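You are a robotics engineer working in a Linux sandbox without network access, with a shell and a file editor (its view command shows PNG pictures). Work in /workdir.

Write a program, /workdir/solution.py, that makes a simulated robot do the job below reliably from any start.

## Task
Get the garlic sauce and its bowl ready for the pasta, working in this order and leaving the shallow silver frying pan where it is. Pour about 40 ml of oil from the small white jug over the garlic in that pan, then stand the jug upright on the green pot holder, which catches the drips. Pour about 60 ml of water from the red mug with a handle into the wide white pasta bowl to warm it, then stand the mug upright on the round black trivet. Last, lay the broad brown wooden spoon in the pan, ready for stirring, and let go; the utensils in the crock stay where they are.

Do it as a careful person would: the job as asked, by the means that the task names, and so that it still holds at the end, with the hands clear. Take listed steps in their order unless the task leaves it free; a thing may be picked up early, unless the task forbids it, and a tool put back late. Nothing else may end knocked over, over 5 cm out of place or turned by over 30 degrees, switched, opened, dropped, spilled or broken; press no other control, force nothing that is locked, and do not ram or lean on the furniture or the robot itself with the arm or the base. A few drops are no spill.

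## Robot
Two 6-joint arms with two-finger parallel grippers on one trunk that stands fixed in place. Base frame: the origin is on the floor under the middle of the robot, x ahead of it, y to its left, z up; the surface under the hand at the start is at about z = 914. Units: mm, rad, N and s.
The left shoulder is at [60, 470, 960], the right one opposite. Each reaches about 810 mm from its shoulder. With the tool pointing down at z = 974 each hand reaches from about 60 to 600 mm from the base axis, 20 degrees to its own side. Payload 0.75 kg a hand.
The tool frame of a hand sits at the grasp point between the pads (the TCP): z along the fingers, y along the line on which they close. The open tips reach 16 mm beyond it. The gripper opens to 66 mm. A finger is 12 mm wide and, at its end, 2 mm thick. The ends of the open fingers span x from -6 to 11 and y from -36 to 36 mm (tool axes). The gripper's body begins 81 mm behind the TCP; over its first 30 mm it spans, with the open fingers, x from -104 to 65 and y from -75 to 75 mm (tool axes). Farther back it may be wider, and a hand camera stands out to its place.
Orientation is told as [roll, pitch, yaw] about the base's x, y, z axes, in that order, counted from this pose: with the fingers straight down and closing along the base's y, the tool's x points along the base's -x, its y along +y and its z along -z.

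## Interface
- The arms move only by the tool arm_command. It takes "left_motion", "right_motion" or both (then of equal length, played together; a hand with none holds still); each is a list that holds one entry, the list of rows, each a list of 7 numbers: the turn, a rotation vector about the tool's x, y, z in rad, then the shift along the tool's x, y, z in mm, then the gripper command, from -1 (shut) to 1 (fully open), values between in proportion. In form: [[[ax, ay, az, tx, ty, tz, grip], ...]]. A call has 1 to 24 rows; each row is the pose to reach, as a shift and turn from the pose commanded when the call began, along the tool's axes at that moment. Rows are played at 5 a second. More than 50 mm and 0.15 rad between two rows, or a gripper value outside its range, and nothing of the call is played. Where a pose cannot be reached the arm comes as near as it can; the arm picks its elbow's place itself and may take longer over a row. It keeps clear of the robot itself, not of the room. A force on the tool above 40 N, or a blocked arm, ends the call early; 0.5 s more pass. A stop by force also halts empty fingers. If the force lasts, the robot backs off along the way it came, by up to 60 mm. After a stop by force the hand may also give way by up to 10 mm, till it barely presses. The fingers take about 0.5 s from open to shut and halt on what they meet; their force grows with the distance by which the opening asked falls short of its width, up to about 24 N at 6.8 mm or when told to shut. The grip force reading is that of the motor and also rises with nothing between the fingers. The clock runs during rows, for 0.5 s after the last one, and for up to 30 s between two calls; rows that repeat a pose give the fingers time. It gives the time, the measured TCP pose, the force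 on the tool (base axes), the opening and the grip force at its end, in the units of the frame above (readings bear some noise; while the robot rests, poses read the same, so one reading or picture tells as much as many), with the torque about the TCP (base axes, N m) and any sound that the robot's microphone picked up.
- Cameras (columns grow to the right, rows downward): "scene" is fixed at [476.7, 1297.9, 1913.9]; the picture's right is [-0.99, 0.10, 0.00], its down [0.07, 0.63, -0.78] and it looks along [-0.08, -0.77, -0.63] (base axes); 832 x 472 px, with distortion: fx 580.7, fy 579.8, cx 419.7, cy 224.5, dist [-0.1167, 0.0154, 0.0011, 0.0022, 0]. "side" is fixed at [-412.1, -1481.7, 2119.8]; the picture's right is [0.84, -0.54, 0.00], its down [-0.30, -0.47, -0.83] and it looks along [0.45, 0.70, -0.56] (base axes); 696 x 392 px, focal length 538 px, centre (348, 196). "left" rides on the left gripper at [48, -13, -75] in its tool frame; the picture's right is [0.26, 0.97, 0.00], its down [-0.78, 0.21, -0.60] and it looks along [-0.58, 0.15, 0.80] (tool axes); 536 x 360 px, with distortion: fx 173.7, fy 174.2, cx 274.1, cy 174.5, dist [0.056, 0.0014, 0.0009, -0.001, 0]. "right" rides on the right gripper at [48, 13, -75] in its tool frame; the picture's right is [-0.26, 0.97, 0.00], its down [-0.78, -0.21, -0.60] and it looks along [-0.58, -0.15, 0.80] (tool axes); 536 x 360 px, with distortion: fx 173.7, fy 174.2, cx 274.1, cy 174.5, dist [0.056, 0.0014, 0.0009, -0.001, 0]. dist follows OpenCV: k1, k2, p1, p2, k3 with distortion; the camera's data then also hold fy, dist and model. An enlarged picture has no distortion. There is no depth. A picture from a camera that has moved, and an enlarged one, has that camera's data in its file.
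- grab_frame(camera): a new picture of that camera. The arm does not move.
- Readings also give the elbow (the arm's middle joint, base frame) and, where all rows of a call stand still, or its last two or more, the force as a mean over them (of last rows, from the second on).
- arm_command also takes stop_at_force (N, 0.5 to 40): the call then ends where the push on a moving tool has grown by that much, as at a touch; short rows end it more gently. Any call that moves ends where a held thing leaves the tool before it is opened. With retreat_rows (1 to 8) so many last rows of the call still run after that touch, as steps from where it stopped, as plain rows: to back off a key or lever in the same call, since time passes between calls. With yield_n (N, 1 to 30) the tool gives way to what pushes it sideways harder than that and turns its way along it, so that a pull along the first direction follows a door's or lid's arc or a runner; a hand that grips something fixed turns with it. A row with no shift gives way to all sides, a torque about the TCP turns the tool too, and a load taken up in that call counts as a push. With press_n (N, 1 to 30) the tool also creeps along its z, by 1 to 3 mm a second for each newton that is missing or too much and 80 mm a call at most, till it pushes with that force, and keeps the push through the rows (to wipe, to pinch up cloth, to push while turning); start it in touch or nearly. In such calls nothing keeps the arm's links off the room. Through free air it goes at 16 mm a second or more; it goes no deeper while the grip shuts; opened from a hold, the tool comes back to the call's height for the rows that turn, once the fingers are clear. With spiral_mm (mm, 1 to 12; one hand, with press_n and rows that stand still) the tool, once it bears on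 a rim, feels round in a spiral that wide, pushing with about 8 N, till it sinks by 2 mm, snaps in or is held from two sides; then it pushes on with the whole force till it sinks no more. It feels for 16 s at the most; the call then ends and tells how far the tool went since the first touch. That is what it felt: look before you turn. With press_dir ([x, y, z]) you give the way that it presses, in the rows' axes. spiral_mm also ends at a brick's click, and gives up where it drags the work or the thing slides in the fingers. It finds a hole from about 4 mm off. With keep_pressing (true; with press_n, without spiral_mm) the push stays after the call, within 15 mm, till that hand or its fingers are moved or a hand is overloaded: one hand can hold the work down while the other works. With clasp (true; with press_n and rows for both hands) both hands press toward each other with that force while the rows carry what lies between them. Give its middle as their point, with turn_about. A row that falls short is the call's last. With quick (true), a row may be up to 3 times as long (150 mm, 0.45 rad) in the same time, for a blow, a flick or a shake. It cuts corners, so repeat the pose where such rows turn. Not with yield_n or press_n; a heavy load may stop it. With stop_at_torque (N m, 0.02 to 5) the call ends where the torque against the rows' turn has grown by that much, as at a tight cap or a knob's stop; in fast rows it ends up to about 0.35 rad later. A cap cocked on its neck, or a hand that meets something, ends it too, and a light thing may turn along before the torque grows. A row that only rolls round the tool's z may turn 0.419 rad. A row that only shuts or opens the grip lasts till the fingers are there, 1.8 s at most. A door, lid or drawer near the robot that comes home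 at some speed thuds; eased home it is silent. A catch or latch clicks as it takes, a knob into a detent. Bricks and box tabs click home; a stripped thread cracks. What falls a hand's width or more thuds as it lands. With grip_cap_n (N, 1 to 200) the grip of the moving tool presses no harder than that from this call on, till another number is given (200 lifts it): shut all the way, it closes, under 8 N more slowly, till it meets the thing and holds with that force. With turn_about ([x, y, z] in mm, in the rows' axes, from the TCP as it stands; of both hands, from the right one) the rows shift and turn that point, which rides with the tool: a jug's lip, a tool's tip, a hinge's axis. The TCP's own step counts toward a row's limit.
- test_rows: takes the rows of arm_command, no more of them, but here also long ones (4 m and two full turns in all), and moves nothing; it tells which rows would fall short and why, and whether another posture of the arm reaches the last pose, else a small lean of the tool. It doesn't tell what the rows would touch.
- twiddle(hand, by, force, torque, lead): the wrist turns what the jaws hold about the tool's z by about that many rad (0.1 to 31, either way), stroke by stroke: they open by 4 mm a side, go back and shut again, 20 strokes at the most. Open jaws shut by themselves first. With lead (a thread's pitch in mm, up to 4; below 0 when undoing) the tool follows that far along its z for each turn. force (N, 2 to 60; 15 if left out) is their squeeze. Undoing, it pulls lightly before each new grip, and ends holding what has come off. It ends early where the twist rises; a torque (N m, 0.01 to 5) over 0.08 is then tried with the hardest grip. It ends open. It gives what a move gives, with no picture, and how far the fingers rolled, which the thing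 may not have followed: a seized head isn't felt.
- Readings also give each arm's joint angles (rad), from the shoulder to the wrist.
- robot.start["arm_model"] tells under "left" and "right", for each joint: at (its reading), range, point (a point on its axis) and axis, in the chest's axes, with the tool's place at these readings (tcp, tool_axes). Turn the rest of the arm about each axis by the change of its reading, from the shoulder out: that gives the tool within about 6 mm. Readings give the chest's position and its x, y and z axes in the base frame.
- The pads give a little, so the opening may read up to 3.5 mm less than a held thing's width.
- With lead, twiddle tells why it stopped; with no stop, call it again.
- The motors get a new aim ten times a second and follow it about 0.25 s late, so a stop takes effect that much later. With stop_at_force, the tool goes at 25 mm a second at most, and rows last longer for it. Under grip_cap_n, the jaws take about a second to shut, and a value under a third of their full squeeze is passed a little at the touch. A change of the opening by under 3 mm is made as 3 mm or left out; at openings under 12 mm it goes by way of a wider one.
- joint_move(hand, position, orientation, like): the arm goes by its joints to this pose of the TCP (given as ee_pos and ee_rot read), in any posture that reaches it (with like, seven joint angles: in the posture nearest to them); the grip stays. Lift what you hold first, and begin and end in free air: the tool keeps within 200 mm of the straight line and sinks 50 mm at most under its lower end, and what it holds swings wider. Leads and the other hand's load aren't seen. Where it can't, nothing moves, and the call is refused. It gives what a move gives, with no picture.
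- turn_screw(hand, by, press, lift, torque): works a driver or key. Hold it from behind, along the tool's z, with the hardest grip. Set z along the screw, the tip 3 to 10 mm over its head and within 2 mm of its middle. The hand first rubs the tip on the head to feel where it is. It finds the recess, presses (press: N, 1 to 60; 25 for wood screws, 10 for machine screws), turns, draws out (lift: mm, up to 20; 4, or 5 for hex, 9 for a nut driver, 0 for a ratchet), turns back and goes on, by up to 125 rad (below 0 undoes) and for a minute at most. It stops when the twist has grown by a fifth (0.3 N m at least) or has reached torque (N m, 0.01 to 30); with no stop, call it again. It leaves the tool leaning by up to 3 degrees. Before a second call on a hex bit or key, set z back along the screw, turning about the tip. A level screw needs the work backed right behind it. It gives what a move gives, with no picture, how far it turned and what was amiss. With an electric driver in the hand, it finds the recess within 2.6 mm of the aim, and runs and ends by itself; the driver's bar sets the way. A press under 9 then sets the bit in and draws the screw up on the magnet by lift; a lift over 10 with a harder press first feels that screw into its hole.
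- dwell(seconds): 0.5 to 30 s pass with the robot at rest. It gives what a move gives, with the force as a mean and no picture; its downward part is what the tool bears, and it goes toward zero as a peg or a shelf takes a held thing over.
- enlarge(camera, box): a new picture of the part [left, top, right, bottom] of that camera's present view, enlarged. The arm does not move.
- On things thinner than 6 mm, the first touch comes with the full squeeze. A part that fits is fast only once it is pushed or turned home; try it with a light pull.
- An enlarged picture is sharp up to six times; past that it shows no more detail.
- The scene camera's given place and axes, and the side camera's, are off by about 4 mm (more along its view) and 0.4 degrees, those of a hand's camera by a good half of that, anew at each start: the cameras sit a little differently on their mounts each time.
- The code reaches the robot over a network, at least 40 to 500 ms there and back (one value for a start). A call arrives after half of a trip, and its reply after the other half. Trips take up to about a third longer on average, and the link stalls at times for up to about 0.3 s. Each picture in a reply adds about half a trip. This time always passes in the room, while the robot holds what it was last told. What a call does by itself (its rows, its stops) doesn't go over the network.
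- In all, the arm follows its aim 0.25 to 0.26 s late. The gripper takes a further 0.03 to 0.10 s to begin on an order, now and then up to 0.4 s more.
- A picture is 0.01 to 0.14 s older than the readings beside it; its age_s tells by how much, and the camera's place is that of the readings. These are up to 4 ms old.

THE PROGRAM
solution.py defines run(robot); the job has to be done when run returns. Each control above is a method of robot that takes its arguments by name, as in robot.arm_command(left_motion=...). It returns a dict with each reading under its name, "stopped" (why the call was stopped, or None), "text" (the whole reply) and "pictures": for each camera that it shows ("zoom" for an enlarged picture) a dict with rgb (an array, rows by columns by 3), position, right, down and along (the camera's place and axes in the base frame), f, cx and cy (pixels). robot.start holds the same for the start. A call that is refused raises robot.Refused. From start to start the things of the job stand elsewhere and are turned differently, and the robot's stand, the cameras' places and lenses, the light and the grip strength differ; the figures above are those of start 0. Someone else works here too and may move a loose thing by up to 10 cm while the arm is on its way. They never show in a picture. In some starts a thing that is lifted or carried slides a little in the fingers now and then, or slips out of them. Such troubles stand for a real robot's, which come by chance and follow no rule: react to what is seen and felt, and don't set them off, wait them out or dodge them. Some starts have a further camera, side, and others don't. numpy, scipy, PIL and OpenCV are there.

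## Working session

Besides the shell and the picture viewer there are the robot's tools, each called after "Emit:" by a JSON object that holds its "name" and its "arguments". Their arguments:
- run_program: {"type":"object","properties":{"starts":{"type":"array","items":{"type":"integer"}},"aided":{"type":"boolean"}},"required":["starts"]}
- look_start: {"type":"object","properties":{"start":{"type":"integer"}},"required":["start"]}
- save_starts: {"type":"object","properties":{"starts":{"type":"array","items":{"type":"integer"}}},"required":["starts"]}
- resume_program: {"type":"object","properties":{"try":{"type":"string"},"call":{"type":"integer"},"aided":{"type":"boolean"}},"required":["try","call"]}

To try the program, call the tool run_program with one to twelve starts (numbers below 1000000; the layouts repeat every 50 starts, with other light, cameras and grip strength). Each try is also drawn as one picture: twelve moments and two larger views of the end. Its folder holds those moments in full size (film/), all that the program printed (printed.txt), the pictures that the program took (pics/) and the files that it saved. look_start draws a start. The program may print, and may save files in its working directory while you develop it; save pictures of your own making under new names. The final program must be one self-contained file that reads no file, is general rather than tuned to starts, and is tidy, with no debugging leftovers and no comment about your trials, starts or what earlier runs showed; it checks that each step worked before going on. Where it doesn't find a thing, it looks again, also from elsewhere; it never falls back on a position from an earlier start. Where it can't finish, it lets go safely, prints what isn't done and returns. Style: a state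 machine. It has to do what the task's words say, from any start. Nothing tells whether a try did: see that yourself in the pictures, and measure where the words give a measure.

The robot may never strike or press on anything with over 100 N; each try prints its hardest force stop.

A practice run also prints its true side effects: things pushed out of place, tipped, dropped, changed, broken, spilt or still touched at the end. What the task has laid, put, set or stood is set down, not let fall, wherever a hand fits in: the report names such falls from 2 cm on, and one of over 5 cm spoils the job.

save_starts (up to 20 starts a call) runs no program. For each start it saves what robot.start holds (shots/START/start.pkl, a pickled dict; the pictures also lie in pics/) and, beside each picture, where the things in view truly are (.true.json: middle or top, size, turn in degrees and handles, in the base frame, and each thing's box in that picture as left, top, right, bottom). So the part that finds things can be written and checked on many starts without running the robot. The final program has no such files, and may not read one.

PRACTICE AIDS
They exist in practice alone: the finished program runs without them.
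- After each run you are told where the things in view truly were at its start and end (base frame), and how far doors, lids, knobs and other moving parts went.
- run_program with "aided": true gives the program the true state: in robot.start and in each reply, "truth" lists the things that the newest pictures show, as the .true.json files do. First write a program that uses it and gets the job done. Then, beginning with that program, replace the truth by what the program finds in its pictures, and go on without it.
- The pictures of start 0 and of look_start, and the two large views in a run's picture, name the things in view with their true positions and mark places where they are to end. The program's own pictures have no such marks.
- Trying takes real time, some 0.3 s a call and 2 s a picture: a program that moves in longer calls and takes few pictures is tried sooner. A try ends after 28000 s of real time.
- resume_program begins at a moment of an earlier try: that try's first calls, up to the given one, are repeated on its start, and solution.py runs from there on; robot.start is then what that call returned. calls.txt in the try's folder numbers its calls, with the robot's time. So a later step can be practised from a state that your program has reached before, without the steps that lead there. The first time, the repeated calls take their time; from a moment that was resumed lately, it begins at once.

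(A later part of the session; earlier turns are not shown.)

```bash
cd /workdir; ls -la . src dev; wc -l src/*; cat src/a_geometry.py
```

```text
.:
total 68
drwxr-xr-x  9 agent agent  4096 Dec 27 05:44 .
drwxr-xr-x 22 root  root   4096 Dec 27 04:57 ..
drwxr-xr-x  2 agent agent  4096 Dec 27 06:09 dev
drwxr-xr-x  2 agent agent  4096 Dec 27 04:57 pics
drwxr-xr-x 22 agent agent  4096 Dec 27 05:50 runs
drwxr-xr-x 42 agent agent  4096 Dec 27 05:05 shots
-rw-r--r--  1 agent agent 31120 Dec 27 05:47 solution.py
drwxr-xr-x  2 agent agent  4096 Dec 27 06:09 src
drwxr-xr-x  3 agent agent  4096 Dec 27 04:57 start0
drwxr-xr-x  2 agent agent  4096 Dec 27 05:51 viz

dev:
total 61084
drwxr-xr-x 2 agent agent     4096 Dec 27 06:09 .
drwxr-xr-x 9 agent agent     4096 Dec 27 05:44 ..
-rw-r--r-- 1 agent agent     2255 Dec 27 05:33 circ.py
-rw-r--r-- 1 agent agent     1544 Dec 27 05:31 common.py
-rw-r--r-- 1 agent agent      784 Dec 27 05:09 e1.py
-rw-r--r-- 1 agent agent     1026 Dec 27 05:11 e2.py
-rw-r--r-- 1 agent agent      759 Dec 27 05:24 e3.py
-rw-r--r-- 1 agent agent     1117 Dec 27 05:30 e4.py
-rw-r--r-- 1 agent agent      793 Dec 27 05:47 e5.py
-rw-r--r-- 1 agent agent     2138 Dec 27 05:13 fit0.py
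-rw-r--r-- 1 agent agent 16234692 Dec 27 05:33 herr.pkl
-rw-r--r-- 1 agent agent     2194 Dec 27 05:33 herr.py
-rw-r--r-- 1 agent agent     1258 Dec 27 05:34 herr2.py
-rw-r--r-- 1 agent agent     1241 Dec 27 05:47 hook.py
-rw-r--r-- 1 agent agent  3760600 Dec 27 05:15 jugfit.pkl
-rw-r--r-- 1 agent agent 33149182 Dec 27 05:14 jugviews.pkl
-rw-r--r-- 1 agent agent     1971 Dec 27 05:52 lib.py
-rw-r--r-- 1 agent agent     9040 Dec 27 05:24 lib0.py
-rw-r--r-- 1 agent agent     3352 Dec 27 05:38 manh.py
-rwxr-xr-x 1 agent agent      138 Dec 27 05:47 mk.sh
-rw-r--r-- 1 agent agent    42522 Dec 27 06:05 o0.pkl
-rw-r--r-- 1 agent agent     3890 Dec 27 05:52 o0.txt
-rw-r--r-- 1 agent agent    42409 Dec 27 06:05 o1.pkl
-rw-r--r-- 1 agent agent     3890 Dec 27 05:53 o1.txt
-rw-r--r-- 1 agent agent     3219 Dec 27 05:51 refine.py
-rw-r--r-- 1 agent agent     2900 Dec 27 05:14 shape.py
-rw-r--r-- 1 agent agent     2036 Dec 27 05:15 shape2.py
-rw-r--r-- 1 agent agent     1754 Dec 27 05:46 t1.py
-rw-r--r-- 1 agent agent      892 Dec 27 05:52 t2.py
-rw-r--r-- 1 agent agent      739 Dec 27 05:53 t3.py
-rw-r--r-- 1 agent agent      749 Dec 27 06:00 t4.py
-rw-r--r-- 1 agent agent      671 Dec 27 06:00 t4b.py
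-rw-r--r-- 1 agent agent      298 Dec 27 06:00 t5.py
-rw-r--r-- 1 agent agent     1511 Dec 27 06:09 t6.py
-rw-r--r-- 1 agent agent  9176875 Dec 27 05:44 views.pkl

src:
total 68
drwxr-xr-x 2 agent agent  4096 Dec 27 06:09 .
drwxr-xr-x 9 agent agent  4096 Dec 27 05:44 ..
-rw-r--r-- 1 agent agent  5758 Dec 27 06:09 a_geometry.py
-rw-r--r-- 1 agent agent 10584 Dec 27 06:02 b_pictures.py
-rw-r--r-- 1 agent agent  8575 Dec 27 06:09 c_shapes.py
-rw-r--r-- 1 agent agent  3809 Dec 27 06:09 d_search.py
-rw-r--r-- 1 agent agent  8430 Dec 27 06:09 e_arm.py
-rw-r--r-- 1 agent agent 11857 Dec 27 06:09 f_plan.py
  153 src/a_geometry.py
  199 src/b_pictures.py
  160 src/c_shapes.py
   84 src/d_search.py
  176 src/e_arm.py
  199 src/f_plan.py
  971 total
"""Oil over the garlic, water into the pasta bowl, wooden spoon into the pan.

Lengths are in mm, angles in rad, volumes in ml. A pose is a 4 x 4 matrix in the base frame.
"""
from collections import namedtuple
from copy import copy
from functools import cached_property

import cv2
import numpy as np
from scipy.interpolate import PchipInterpolator
from scipy.optimize import least_squares
from scipy.spatial.transform import Rotation

COUNTER = 914.0
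X, Y, Z = np.eye(3)
inv = np.linalg.inv
norm = np.linalg.norm


class Trouble(Exception):
    """A step did not work and has to be done again."""


# ---------------------------------------------------------------- geometry

def rot(vector):
    vector = np.asarray(vector, float)
    return Rotation.from_rotvec(vector.reshape(-1, 3)).as_matrix().reshape(vector.shape + (3,))


def rotvec(matrix):
    return Rotation.from_matrix(matrix).as_rotvec()


def pose(rotation=np.eye(3), position=(0, 0, 0)):
    rotation, position = np.asarray(rotation), np.asarray(position)
    result = np.zeros(np.broadcast_shapes(rotation.shape[:-2], position.shape[:-1]) + (4, 4))
    result[..., :3, :3], result[..., :3, 3], result[..., 3, 3] = rotation, position, 1
    return result


def spin(axis, angle):
    return rot(np.multiply.outer(angle, axis))


def apply(frame, points):
    return np.asarray(points, float) @ np.swapaxes(frame[..., :3, :3], -1, -2) + (
        frame[..., None, :3, 3] if frame.ndim > 2 else frame[:3, 3])


def shifted(frame, step):
    return pose(frame[..., :3, :3], frame[..., :3, 3] + step)


def turned(frame, vector, pivot):
    rotation = rot(vector)
    return pose(rotation @ frame[:3, :3], pivot + rotation @ (frame[:3, 3] - pivot))


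def difference(a, b):
    """The turn and the shift, in base axes, that lead from pose a to pose b."""
    return np.r_[rotvec(b[:3, :3] @ a[:3, :3].T), b[:3, 3] - a[:3, 3]]


def nudged(frame, twist):
    return pose(rot(twist[:3]) @ frame[:3, :3], frame[:3, 3] + twist[3:])


def between(a, b, mm, rad):
    """Evenly spaced poses after a, up to b."""
    twist = difference(a, b)
    count = int(max(norm(twist[:3]) / rad, norm(twist[3:]) / mm)) + 1
    steps = np.outer(np.arange(1, count + 1) / count, twist)
    return pose(rot(steps[:, :3]) @ a[:3, :3], a[:3, 3] + steps[:, 3:])


def unit(vectors):
    return vectors / (norm(vectors, axis=-1, keepdims=True) + 1e-12)


def wrap(angle):
    return (angle + np.pi) % (2 * np.pi) - np.pi


def bearing(vector):
    return np.arctan2(vector[..., 1], vector[..., 0])


def polar(radius, angle, height=0.0):
    return np.stack(np.broadcast_arrays(radius * np.cos(angle), radius * np.sin(angle), height), -1)


def around(count):
    return np.linspace(-np.pi, np.pi, count, endpoint=False)


def tilt_of(frame):
    return np.arccos(np.clip(frame[2, 2], -1, 1))


def upright(frame):
    return pose(spin(Z, bearing(frame[:3, 0])), frame[:3, 3])


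# ---------------------------------------------------------------- kinematics

SHOULDER = {"left": np.array([60.0, 470.0, 960.0]), "right": np.array([60.0, -470.0, 960.0])}
MIRROR = {"left": -1, "right": 1}
UPPER_ARM, FOREARM, HAND_LENGTH, ELBOW_BEND = 305.9, 300.0, 199.7, 0.196
JOINT_MIN = np.array([-3.054, -1.815, 0.035, -3.054, -1.8326, -3.054])
JOINT_MAX = np.array([3.054, 1.2217, 3.107, 3.054, 2.199, 3.054])
DOWN = np.diag([-1.0, 1.0, -1.0])


def inverse_kinematics(side, tools, offsets):
    """The joint readings for each tool pose, elbow up and wrist bent forward, and how many rad they have to spare."""
    reach = tools[..., :3, 3] - HAND_LENGTH * tools[..., :3, 2] - SHOULDER[side]
    distance = norm(reach, axis=-1)
    cosine = (distance ** 2 - UPPER_ARM ** 2 - FOREARM ** 2) / (2 * UPPER_ARM * FOREARM)
    elbow, waist, mirror = np.arccos(np.clip(cosine, -1, 1)), bearing(reach), MIRROR[side]
    lift = np.arccos(reach[..., 2] / distance) - np.arctan2(FOREARM * np.sin(elbow), UPPER_ARM + FOREARM * np.cos(elbow))
    wrist = np.swapaxes(spin(Z, waist) @ spin(Y, lift + elbow), -1, -2) @ tools[..., :3, :3]
    bend = np.arccos(np.clip(wrist[..., 2, 2], -1, 1))
    joints = np.stack([mirror * waist, lift - ELBOW_BEND, elbow + ELBOW_BEND, mirror * bearing(wrist[..., :2, 2]), bend,
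                       mirror * np.arctan2(wrist[..., 2, 1], -wrist[..., 2, 0])], -1) - offsets
    slack = np.minimum(joints - JOINT_MIN, JOINT_MAX - joints).min(-1)
    stretch = np.where(cosine < 1, elbow - offsets[2], 1 - cosine)
    return joints, np.minimum(slack, np.minimum(stretch - 0.1, bend - 0.1))


def forward_kinematics(side, joints):
    """The tool pose, and the places of shoulder, elbow and wrist."""
    q, mirror = np.moveaxis(joints, -1, 0), MIRROR[side]
    waist = spin(Z, mirror * q[0])
    forearm = waist @ spin(Y, q[1] + q[2])
    hand = forearm @ spin(Z, mirror * q[3]) @ spin(Y, q[4]) @ spin(Z, mirror * q[5])
    elbow = SHOULDER[side] + UPPER_ARM * (waist @ spin(Y, q[1] + ELBOW_BEND))[..., 2]
    wrist = elbow + FOREARM * forearm[..., 2]
    return pose(hand, wrist + HAND_LENGTH * hand[..., 2]), np.stack(np.broadcast_arrays(SHOULDER[side], elbow, wrist), -2)


def behind_fingers(points, eye, gap):
    """Which points the fingers cover for the hand's camera; all in tool axes."""
    depths, knots = np.arange(-72, 16.1, 2), [-72, -56, -44, -36, 16]
    width, inner, outer = (np.interp(depths, knots, sizes) for sizes in
                           ([28, 26, 27.5, 23.5, 9.5], [7, 5.5, 5, 4.5, -0.5], [34, 34, 34, 25, 9]))
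    rays = (points - eye)[..., None, :]
    share = (depths - eye[2]) / np.maximum(rays[..., 2], 1e-3)
    x, y = abs(eye[0] + share * rays[..., 0]), abs(eye[1] + share * rays[..., 1]) - gap / 2
    return ((share < 1.05) & (x < width) & (y > inner) & (y < outer)).any(-1)
```

```bash
cd /workdir; cat src/b_pictures.py
```

```text
# ---------------------------------------------------------------- pictures

ANY, RED = 0, 1    # kinds of edge: any change of colour, or red on the inner side
Outline = namedtuple("Outline", "points tangents outward kinds")
Fit = namedtuple("Fit", "pose support spread")


def joined(outlines):
    return Outline(*(np.concatenate(parts) for parts in zip(*outlines)))


def outline_of(points, tangents, outward, kind=ANY, keep=None):
    parts = (points, unit(tangents), np.broadcast_to(outward, points.shape), np.full(len(points), kind))
    return Outline(*(part if keep is None else part[keep] for part in parts))


def moved(outline, frame):
    rotation = frame[:3, :3].T
    return Outline(apply(frame, outline.points), outline.tangents @ rotation, outline.outward @ rotation, outline.kinds)


class Picture:
    """A picture with its camera model; `hidden` tells which points the robot's own body covers."""
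    DIRECTIONS = 16

    def __init__(self, data):
        self.rgb = np.asarray(data["rgb"], np.uint8)
        self.size = np.array(self.rgb.shape[1::-1])
        self.focal = np.array([data["f"], data.get("fy") or data["f"]], float)
        self.centre = np.array([data["cx"], data["cy"]], float)
        self.distortion = np.array(data["dist"] if data.get("dist") is not None else np.zeros(5), float)
        self.pose = pose(np.column_stack([data["right"], data["down"], data["along"]]), data["position"])
        self.hidden = lambda points: np.zeros(points.shape[:-1], bool)
        self._edge_maps = {}

    @property
    def eye(self):
        return self.pose[:3, 3]

    def project(self, points):
        local = (points - self.eye) @ self.pose[:3, :3]
        x, y = np.moveaxis(np.clip(local[..., :2] / np.maximum(local[..., 2:], 1.0), -2, 2), -1, 0)
        k1, k2, p1, p2, k3 = self.distortion
        square = x * x + y * y
        gain = 1 + square * (k1 + square * (k2 + square * k3))
        return self.centre + self.focal * np.stack([x * gain + 2 * p1 * x * y + p2 * (square + 2 * x * x),
                                                    y * gain + 2 * p2 * x * y + p1 * (square + 2 * y * y)], -1)

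    def shows(self, points):
        pixels = self.project(points)
        return ((pixels > 3) & (pixels < self.size - 4)).all(-1) & ~self.hidden(points)

    def sample(self, image, pixels):
        pixels = pixels.astype(np.float32)
        return cv2.remap(image, pixels[..., 0], pixels[..., 1], cv2.INTER_LINEAR, borderMode=cv2.BORDER_REPLICATE)

    @cached_property
    def colour(self):
        """Log brightness, redness and yellowness: their steps hardly depend on the light."""
        logs = np.log(cv2.GaussianBlur(self.rgb.astype(np.float32), (0, 0), 0.8 if self.distortion.any() else 1.2) + 12)
        return np.dstack([logs.mean(2), 2.5 * (logs[..., 0] - logs[..., 1]), 2.5 * (logs[..., 1] - logs[..., 2])])

    def edge_map(self, slack):
        """Strength (0 to 1) of the edges within `slack` pixels, by kind and direction."""
        if not self._edge_maps:
            across, down = (cv2.Sobel(self.colour, cv2.CV_32F, k, 1 - k) / 8 for k in (1, 0))
            half = self.DIRECTIONS // 2
            slopes = [across * np.float32(np.cos(a)) + down * np.float32(np.sin(a)) for a in around(self.DIRECTIONS)[:half]]
            sizes = [cv2.sqrt(cv2.transform(s * s, np.ones((1, 3), np.float32))) for s in slopes]
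            plain = [(sizes[k] - 2 * sizes[k - half // 2]) / (sizes[k] + 0.03) for k in range(half)]
            red = [(sign * slopes[k][..., 1] - 2 * abs(slopes[k - half // 2][..., 1])) / (abs(slopes[k][..., 1]) + 0.1)
                   for sign in (-1, 1) for k in range(half)]
            self._edge_maps[0] = (255 * np.clip(plain + plain + red, 0, 1)).astype(np.uint8)
        if slack not in self._edge_maps:
            kernel = cv2.getStructuringElement(cv2.MORPH_ELLIPSE, (slack // 2 * 2 + 1,) * 2)
            self._edge_maps[slack] = np.array([cv2.GaussianBlur(cv2.dilate(layer, kernel), (0, 0), slack / 2)
                                               for layer in self._edge_maps[0]])
        return self._edge_maps[slack]

    def normals(self, outline):
        """Where an outline lies in the picture, and its outward normals there."""
        pixels = self.project(outline.points)
        along = unit(self.project(outline.points + 0.3 * outline.tangents) - pixels)
        normals = along[:, ::-1] * [1, -1]
        outward = self.project(outline.points + 0.3 * outline.outward) - pixels
        return pixels, normals * np.where((normals * outward).sum(1) < 0, -1, 1)[:, None]

    def edge_strength(self, pixels, normals, kinds, slack):
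        direction = np.round((bearing(normals) + np.pi) / (2 * np.pi) * self.DIRECTIONS).astype(int) % self.DIRECTIONS
        index = np.clip(np.round(pixels).astype(int), 0, self.size - 1)
        return self.edge_map(slack)[kinds * self.DIRECTIONS + direction, index[..., 1], index[..., 0]] / 255

    def nearest_edges(self, pixels, normals, kinds, span):
        """The offset along each normal to the best edge within `span` pixels, and its weight."""
        offsets = np.arange(-span - 0.5, span + 0.6, 0.5)
        slopes = 2 * np.gradient(self.sample(self.colour, pixels[:, None] + normals[:, None] * offsets[:, None]), axis=1)
        strength = np.where(kinds[:, None] == RED, np.maximum(-slopes[..., 1], 0) / 2, norm(slopes, axis=2))
        rows = np.arange(len(pixels))
        best = np.clip((strength * np.exp(-0.7 * (offsets / span) ** 2)).argmax(1), 1, len(offsets) - 2)
        before, peak, after = (strength[rows, best + k] for k in (-1, 0, 1))
        refinement = np.clip((before - after) / (2 * (before - 2 * peak + after) - 1e-9), -1, 1)
        return offsets[best] + refinement / 2, np.minimum(peak / 0.04, 1) * (peak >= np.maximum(before, after))


def visible_outline(picture, shape, frame):
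    outline = moved(shape.outline(apply(inv(frame), picture.eye)), frame)
    shown = picture.shows(outline.points)
    return Outline(*(part[shown] for part in outline))


def linearised(picture, shape, frame, pivot):
    """A shape's edges in a picture, and how they move with a twist about the pivot."""
    outline = visible_outline(picture, shape, frame)
    if len(outline.points) < 20:
        return None
    pixels, normals = picture.normals(outline)
    motions = [np.cross(axis, outline.points - pivot) for axis in (X, Y, Z)] + [X, Y, Z]
    slopes = np.stack([(picture.project(outline.points + 1e-3 * m) - pixels) / 1e-3 for m in motions], -1)
    return pixels, normals, outline.kinds, slopes


def fit_shape(picture, shape, guess, doubt, search=True):
    """Lay a shape's outline onto a picture. `doubt` is the guess's spread: three turns, three shifts."""
    doubt, twist = np.asarray(doubt, float), np.zeros(6)
    origin = apply(guess, shape.middle)

    def placed():
        return shifted(turned(guess, twist[:3], origin), twist[3:])

    random = np.random.default_rng(0)
    for slack in (8, 4, 2) if search else ():
        edges = linearised(picture, shape, placed(), origin + twist[3:])
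        if edges is None:
            return Fit(guess, 0.0, doubt)
        pixels, normals, kinds, slopes = edges
        leverage = norm(slopes, axis=1).mean(0)
        if slack > 2 and (doubt * leverage).max() < slack:
            continue
        width = doubt if not twist.any() else np.minimum(doubt, 2.5 * slack / leverage)
        trials = np.vstack([np.zeros(6), random.normal(size=(2500, 6)) * width])
        for _ in range(5):
            strength = picture.edge_strength(pixels + np.einsum("nij,kj->kni", slopes, trials), normals, kinds, slack)
            best = trials[np.argsort(0.002 * (((twist + trials) / doubt) ** 2).sum(1) - strength.mean(1))[:25]]
            trials = np.vstack([best, np.repeat(best, 20, 0) + random.normal(size=(500, 6)) * best.std(0) * 0.5])
        twist = twist + best[0]
    for span in (4, 3, 2, 2):
        edges = linearised(picture, shape, placed(), origin + twist[3:])
        if edges is None:
            return Fit(guess, 0.0, doubt)
        pixels, normals, kinds, slopes = edges
        offsets, weights = picture.nearest_edges(pixels, normals, kinds, span)
        slopes, step = np.einsum("ni,nij->nj", normals, slopes), np.zeros(6)
        for _ in range(6):
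            trust = weights / (1 + ((offsets - slopes @ step) / (0.35 * span)) ** 2) ** 2
            information = (slopes.T * trust) @ slopes + np.diag(4 / doubt ** 2)
            step = np.linalg.solve(information, (slopes.T * trust) @ offsets - 4 * twist / doubt ** 2)
        twist = twist + step
    support = picture.edge_strength(pixels + normals * (slopes @ step)[:, None], normals, kinds, 1).mean()
    return Fit(placed(), support, np.sqrt(np.diag(inv(information))))


def straight_lines(picture):
    """The straight edges in a picture: the rays to their ends, in camera axes, and their lengths."""
    grid = np.stack(np.meshgrid(*(np.arange(0, n, 0.5) for n in picture.size)), -1)

    def rays(pixels):
        return np.insert((pixels - picture.centre) / picture.focal, 2, 1, axis=-1)

    grey = (255 * (picture.rgb.mean(2) / 255) ** 0.6).astype(np.uint8)
    straightened = picture.sample(grey, picture.project(apply(picture.pose, 2000 * rays(grid))))
    found = cv2.createLineSegmentDetector(cv2.LSD_REFINE_STD, 0.6, 0.7, 1.0).detect(straightened)[0]
    ends = np.zeros((0, 2, 2)) if found is None else found.reshape(-1, 2, 2) / 2
    lengths = norm(ends[:, 0] - ends[:, 1], axis=1)
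    keep = (lengths > 10) & picture.shows(apply(picture.pose, 2000 * rays(ends.mean(1))))
    return unit(rays(ends[keep])), lengths[keep]


def line_errors(lines, orientations):
    """For each camera orientation, the angle by which each line misses the nearest of the room's three directions."""
    normals, middles = (unit(v) @ np.swapaxes(orientations, -1, -2) for v in (np.cross(lines[:, 0], lines[:, 1]), lines.sum(1)))
    errors = normals / np.sqrt(np.maximum(1 - middles ** 2, 0.04))
    return np.take_along_axis(errors, abs(errors).argmin(-1)[..., None], -1)[..., 0]


def line_spread(lengths):
    return np.hypot(0.006, 1.2 / lengths ** 1.5)


def fixed_camera_turn(picture):
    """The small turn that makes the room's edges run along its three directions."""
    lines, lengths = straight_lines(picture)

    def residuals(scaled):
        misses = 2 * line_errors(lines, rot(0.007 * scaled) @ picture.pose[:3, :3]) / line_spread(lengths)
        return np.r_[0.7 * misses / np.sqrt(1 + misses ** 2 / 2), scaled]

    return 0.007 * least_squares(residuals, np.zeros(3)).x
```

```bash
cd /workdir; cat src/c_shapes.py src/d_search.py
```

```text
# ---------------------------------------------------------------- shapes

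def tube(line, eye, half_width, half_depth):
    """Both sides of a thin bar along a line, as seen from the eye; its width lies along y."""
    tangents = np.gradient(line, axis=0)
    side = unit(np.cross(tangents, line - eye))
    reach = np.hypot(half_width * side[:, 1], half_depth * norm(side[:, ::2], axis=1))[:, None]
    return np.vstack([line + reach * side, line - reach * side]), np.vstack([tangents] * 2), np.vstack([side, -side])


class Vessel:
    """A round vessel. Its origin is the middle of its foot, and its handle points along x."""
    yaws, stands_out = np.zeros(1), False

    def __init__(self, name, profile, wall, floor, spout, handle, section, kind, looks):
        heights, radii = np.transpose(profile)
        self.name, self.wall, self.floor, self.spout, self.section, self.kind = name, wall, floor, spout, section, kind
        self.height, self.reach, self.profile = heights[-1], radii.max(), PchipInterpolator(heights, radii)
        self.middle, self.looks = 0.6 * self.height * Z, looks
        bend = PchipInterpolator(np.linspace(0, 1, len(handle)), handle)(np.linspace(0, 1, 30))
        self.handle = np.insert(bend, 1, 0, axis=1)

    @cached_property
    def plain(self):
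        """The same vessel without handle and spout: it looks alike however it is turned."""
        plain = copy(self)
        plain.handle, plain.spout = [], 0.0
        return plain

    def radius(self, height, angle):
        height = np.clip(height, 0, self.height)
        flare = np.clip((height - self.height + 21) / 21, 0, 1) ** 1.5
        return self.profile(height) + self.spout * flare * np.exp(-(wrap(angle - np.pi) / 0.4) ** 2)

    def rim(self, angle):
        return polar(self.radius(self.height, angle) - self.wall / 2, angle, self.height - self.wall / 2)

    def patch(self, eye):
        heights = np.repeat([25, 40, 55, 70], 5)
        return polar(self.profile(heights), bearing(eye) + np.tile(np.linspace(-0.8, 0.8, 5), 4), heights)

    def waterline(self, level, eye):
        """The liquid's edge on the wall at this level, and which of its points the wall leaves in view."""
        points = polar(self.profile(level) - self.wall, around(120), level)
        return points, ~(self.depth_inside(points, eye)[:, 2:] < self.wall + 0.6).any(1)

    @cached_property
    def cells(self):
        """The middles of the 2 mm cubes that make up the inside."""
        axes = np.arange(-39, 40, 2.0), np.arange(-39, 40, 2.0), np.arange(self.floor + 1, self.height, 2.0)
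        cells = np.stack(np.meshgrid(*axes), -1).reshape(-1, 3)
        return cells[norm(cells[:, :2], axis=1) < self.radius(cells[:, 2], bearing(cells)) - self.wall]

    def volume(self, level):
        heights = np.linspace(self.floor, level, 200)
        return np.pi * ((self.profile(heights) - self.wall) ** 2).mean() * (level - self.floor) / 1000

    def capacity(self, up):
        """What stays inside when this direction, in the vessel's axes, points up."""
        brim = (self.rim(around(120)) @ up).min()
        return 0.008 * np.clip((brim - self.cells @ up) / 2 + 0.5, 0, 1).sum()

    def depth_inside(self, points, eye):
        """How deep the lines of sight from these points to the eye run inside the vessel's outer skin."""
        way = points[:, None] + unit(eye - points)[:, None] * np.linspace(2, 100, 34)[:, None]
        depth = self.radius(way[..., 2], bearing(way)) - norm(way[..., :2], axis=-1)
        return np.where((way[..., 2] > 0) & (way[..., 2] < self.height - self.wall / 2), depth, np.nan)

    def outline(self, eye):
        facing, distance = bearing(eye), norm(eye[:2])
        sides = []
        heights = np.linspace(4, self.height - 5, 28)
        radii = self.profile(heights)
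        cosine = (radii - self.profile(heights, 1) * (heights - eye[2])) / distance
        for sign in (1, -1):
            angles = facing + sign * np.arccos(np.clip(cosine, -1, 1))
            line = polar(radii, angles, heights)
            round_there = self.radius(heights, angles) < radii + 0.3
            sides.append(outline_of(line, np.gradient(line, axis=0), polar(1, angles), self.kind, (abs(cosine) < 1) & round_there))
        angles = facing + np.linspace(-1.3, 1.3, 24)
        sides.append(outline_of(polar(self.profile(1.5), angles, 1.5), polar(1, angles + np.pi / 2), polar(1, angles), self.kind))
        if len(self.handle):
            sides.append(outline_of(*tube(self.handle, eye, *self.section), self.kind))
        body = joined(sides)
        clear = ~(self.depth_inside(body.points, eye) > 0.7).any(1)
        angles = around(64)
        line, tangents = self.rim(angles), self.rim(angles + 0.01) - self.rim(angles - 0.01)
        side = unit(np.cross(tangents, eye - line))
        far_side = (polar(1, angles) * unit(eye - line)).sum(1) < 0.1
        outer = outline_of(line + side * self.wall / 2, tangents, side, self.kind, far_side)
        if self.kind == RED:
            inner = outline_of(polar(self.reach - RED_BAND[0], angles, self.height - RED_BAND[1]), tangents, -side, RED)
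        else:
            inner = outline_of(line - side * self.wall / 2, tangents, -side)
        return joined([Outline(*(part[clear] for part in body)), outer, inner])


class Dish:
    """A round, flat thing whose origin lies on the counter. `looks` rates the colours of its patch, from 0 to 1."""
    yaws, stands_out = np.zeros(1), True

    def __init__(self, name, rings, patch, looks):
        self.name, self.rings, self.looks = name, rings, looks
        self.reach, self.height = np.max(rings, axis=0)
        self.middle = self.height * Z
        self.plain, self.spots = self, polar(patch[0] * np.sqrt(np.linspace(0.02, 1, 30)), 2.4 * np.arange(30), patch[1])

    def patch(self, eye):
        return self.spots

    def outline(self, eye):
        angles = around(90)
        return joined([outline_of(polar(radius, angles, height), polar(1, angles + np.pi / 2), polar(1, angles))
                       for radius, height in self.rings])


class Mat(Dish):
    """A square mat with round corners."""
    yaws = around(12) / 4

    def outline(self, eye):
        sides = [(polar(1, angle), polar(1, angle + np.pi / 2)) for angle in around(4)]
        steps = np.linspace(-0.6, 0.6, 16)[:, None]
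        return joined([outline_of(self.reach * (out + steps * along) + self.middle, along + 0 * steps, out) for out, along in sides])


class Group:
    """Several things at their places, taken as one shape."""

    def __init__(self, places, middle):
        self.places, self.middle = places, middle

    def outline(self, eye):
        return joined([moved(shape.outline(apply(inv(place), eye)), place) for shape, place in self.places.items()])


def ramp(value, zero, one):
    return np.clip((value - zero) / (one - zero), 0, 1)


RED_BAND = [1.35, 1.25]
JUG = Vessel("jug", [(0, 27.7), (4, 29.1), (12, 31.6), (22, 34.7), (32, 37.4), (42, 37.1), (54, 34.7), (66, 32.0),
                     (78, 29.6), (88, 30.0), (100.2, 30.7)], wall=2.6, floor=4.0, spout=8.5,
             handle=[(33.5, 83.3), (38.3, 85.7), (46.1, 87.4), (55.3, 85.9), (63.7, 80.8), (69.5, 72.8), (71.2, 63.7),
                     (68.6, 54.6), (63.3, 45.6), (56.3, 37.5), (48.2, 31.2), (41, 28.9)], section=(6.7, 4.5), kind=ANY,
             looks=lambda light, red, yellow: ramp(light, -1.0, -0.5) * ramp(yellow, 0.15, -0.05) * ramp(abs(red + 0.12), 0.5, 0.25))
MUG = Vessel("mug", [(0, 36.3), (3, 37.6), (8, 37.8), (30, 38.3), (60, 38.9), (88, 39.4), (95.5, 39.8)],
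             wall=3.4, floor=5.0, spout=0.0,
             handle=[(45, 77.5), (51.6, 80.5), (59.1, 78.5), (66.4, 71.8), (71.4, 59.5), (69.5, 46.5), (61.9, 34.6),
                     (52, 27.2), (42, 23.2)], section=(6.9, 4.5), kind=RED,
             looks=lambda light, red, yellow: ramp(red, 0.8, 1.8))
PAN = Dish("pan", [(133, 63)], (75, 26), lambda light, red, yellow: (0.4 + 0.6 * ramp(yellow, 0.1, 0.6)) * ramp(red, -1.2, -0.7))
BOWL = Dish("bowl", [(115.5, 44)], (100, 38), lambda light, red, yellow: ramp(light, 0.0, 0.3) * ramp(yellow, 0.0, -0.25))
TRIVET = Dish("trivet", [(90, 14.5)], (80, 16), lambda light, red, yellow: ramp(light, 0.0, -0.3) * ramp(light, -1.6, -1.2) * ramp(np.hypot(red, yellow + 0.1), 0.6, 0.3))
HOLDER = Mat("pot holder", [(92, 6)], (75, 12), lambda light, red, yellow: ramp(red, -0.4, -0.9))
JUG.levels, MUG.levels, JUG.most_lean, MUG.most_lean = (27, 48), (16, 42), 0.6, 0.9
PAN.aim, BOWL.aim = (0, 25, 48, 68), (0, 20)
HOLDER.top, TRIVET.top = 12, 18


# ---------------------------------------------------------------- finding things

def grid_around(centre, reach, step):
    axes = [np.arange(-r, r + 1e-6, step) for r in np.broadcast_to(reach, 2)]
    return np.insert(np.stack(np.meshgrid(*axes), -1).reshape(-1, 2), 2, 0, axis=1) + centre


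def worktop(side):
    """The spots on the counter and the stove that an arm can work at."""
    spots = grid_around([560, 0, COUNTER], (330, 900), 6)
    return spots[norm((spots - SHOULDER[side])[:, :2], axis=1) < 840]


def counter_colour(picture):
    points = grid_around([560, 400, COUNTER], (200, 350), 20)
    shown = picture.shows(points)
    return np.median(picture.sample(picture.colour, picture.project(points[shown] if shown.any() else points)[None])[0], axis=0)


def masked_mean(values, shown):
    return (values * shown).sum(-1) / (shown.sum(-1) + 0.1 * shown.shape[-1]) * 1.1


def all_round(strength, shown, normals):
    """A mean of edge strengths that is high only if the edges show on all sides."""
    sectors = np.eye(8)[np.round(bearing(normals) / (np.pi / 4)).astype(int) % 8]
    means = ((strength * shown) @ sectors + 0.4) / (shown @ sectors + 2)
    return np.exp(np.log(means).mean(-1))


def match(picture, shape, spots, yaw, reference, slack):
    """How well colours and edges fit the shape if it stands on each of these neighbouring spots."""
    frame = pose(spin(Z, yaw), spots.mean(0))
    eye, steps = apply(inv(frame), picture.eye), (spots - frame[:3, 3])[:, None]

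    def looks(pixels):
        return shape.looks(*np.moveaxis(picture.sample(picture.colour, pixels) - reference, -1, 0))

    points = apply(frame, shape.patch(eye)) + steps
    pixels = picture.project(points)
    scores = masked_mean(looks(pixels), picture.shows(points))
    likely = scores > 0.2
    if likely.any():
        outline = moved(shape.outline(eye), frame)
        points, normals = outline.points + steps[likely], picture.normals(outline)[1]
        pixels = picture.project(points)
        strength = picture.edge_strength(pixels, normals, outline.kinds, slack)
        if shape.stands_out:
            strength *= 1 - 0.7 * looks(pixels + normals * 12 * picture.focal[0] / norm(eye))
        scores[likely] *= all_round(strength, picture.shows(points), normals)
    return scores * likely


def best_place(picture, shape, spots, reference):
    scores = np.array([match(picture, shape, spots, yaw, reference, 1) for yaw in shape.yaws])
    turn, spot = np.unravel_index(scores.argmax(), scores.shape)
    return scores.max(), pose(spin(Z, shape.yaws[turn]), spots[spot])


def likely_places(picture, shape, spots, reference):
    """The best few poses of a shape on or near the spots, each with its score."""
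    tiles = np.unique(spots // 250, axis=0, return_inverse=True)[1].ravel()
    scores = np.zeros(len(spots))
    for tile in range(tiles.max() + 1):
        scores[tiles == tile] = match(picture, shape, spots[tiles == tile], 0.0, reference, 2)
    found = []
    while len(found) < 6 and scores.max() > 0.02:
        seed = spots[scores.argmax()]
        scores[norm(spots - seed, axis=1) < 50] = 0
        found.append(best_place(picture, shape, grid_around(seed, shape.reach / 5, 2.5), reference))
    return sorted(found, key=lambda item: -item[0])


def recognise(picture, vessel, guess, doubt):
    """Fit a standing vessel whose handle may point anywhere."""
    body = fit_shape(picture, vessel.plain, guess, doubt).pose
    turns = body @ pose(spin(Z, around(72)))
    scores = []
    for turn in turns:
        outline = visible_outline(picture, vessel, turn)
        scores.append((picture.edge_strength(*picture.normals(outline), outline.kinds, 4) - 0.15).sum())
    return fit_shape(picture, vessel, turns[np.argmax(scores)], [doubt[0], doubt[1], 0.08, 2, 2, 2])
```

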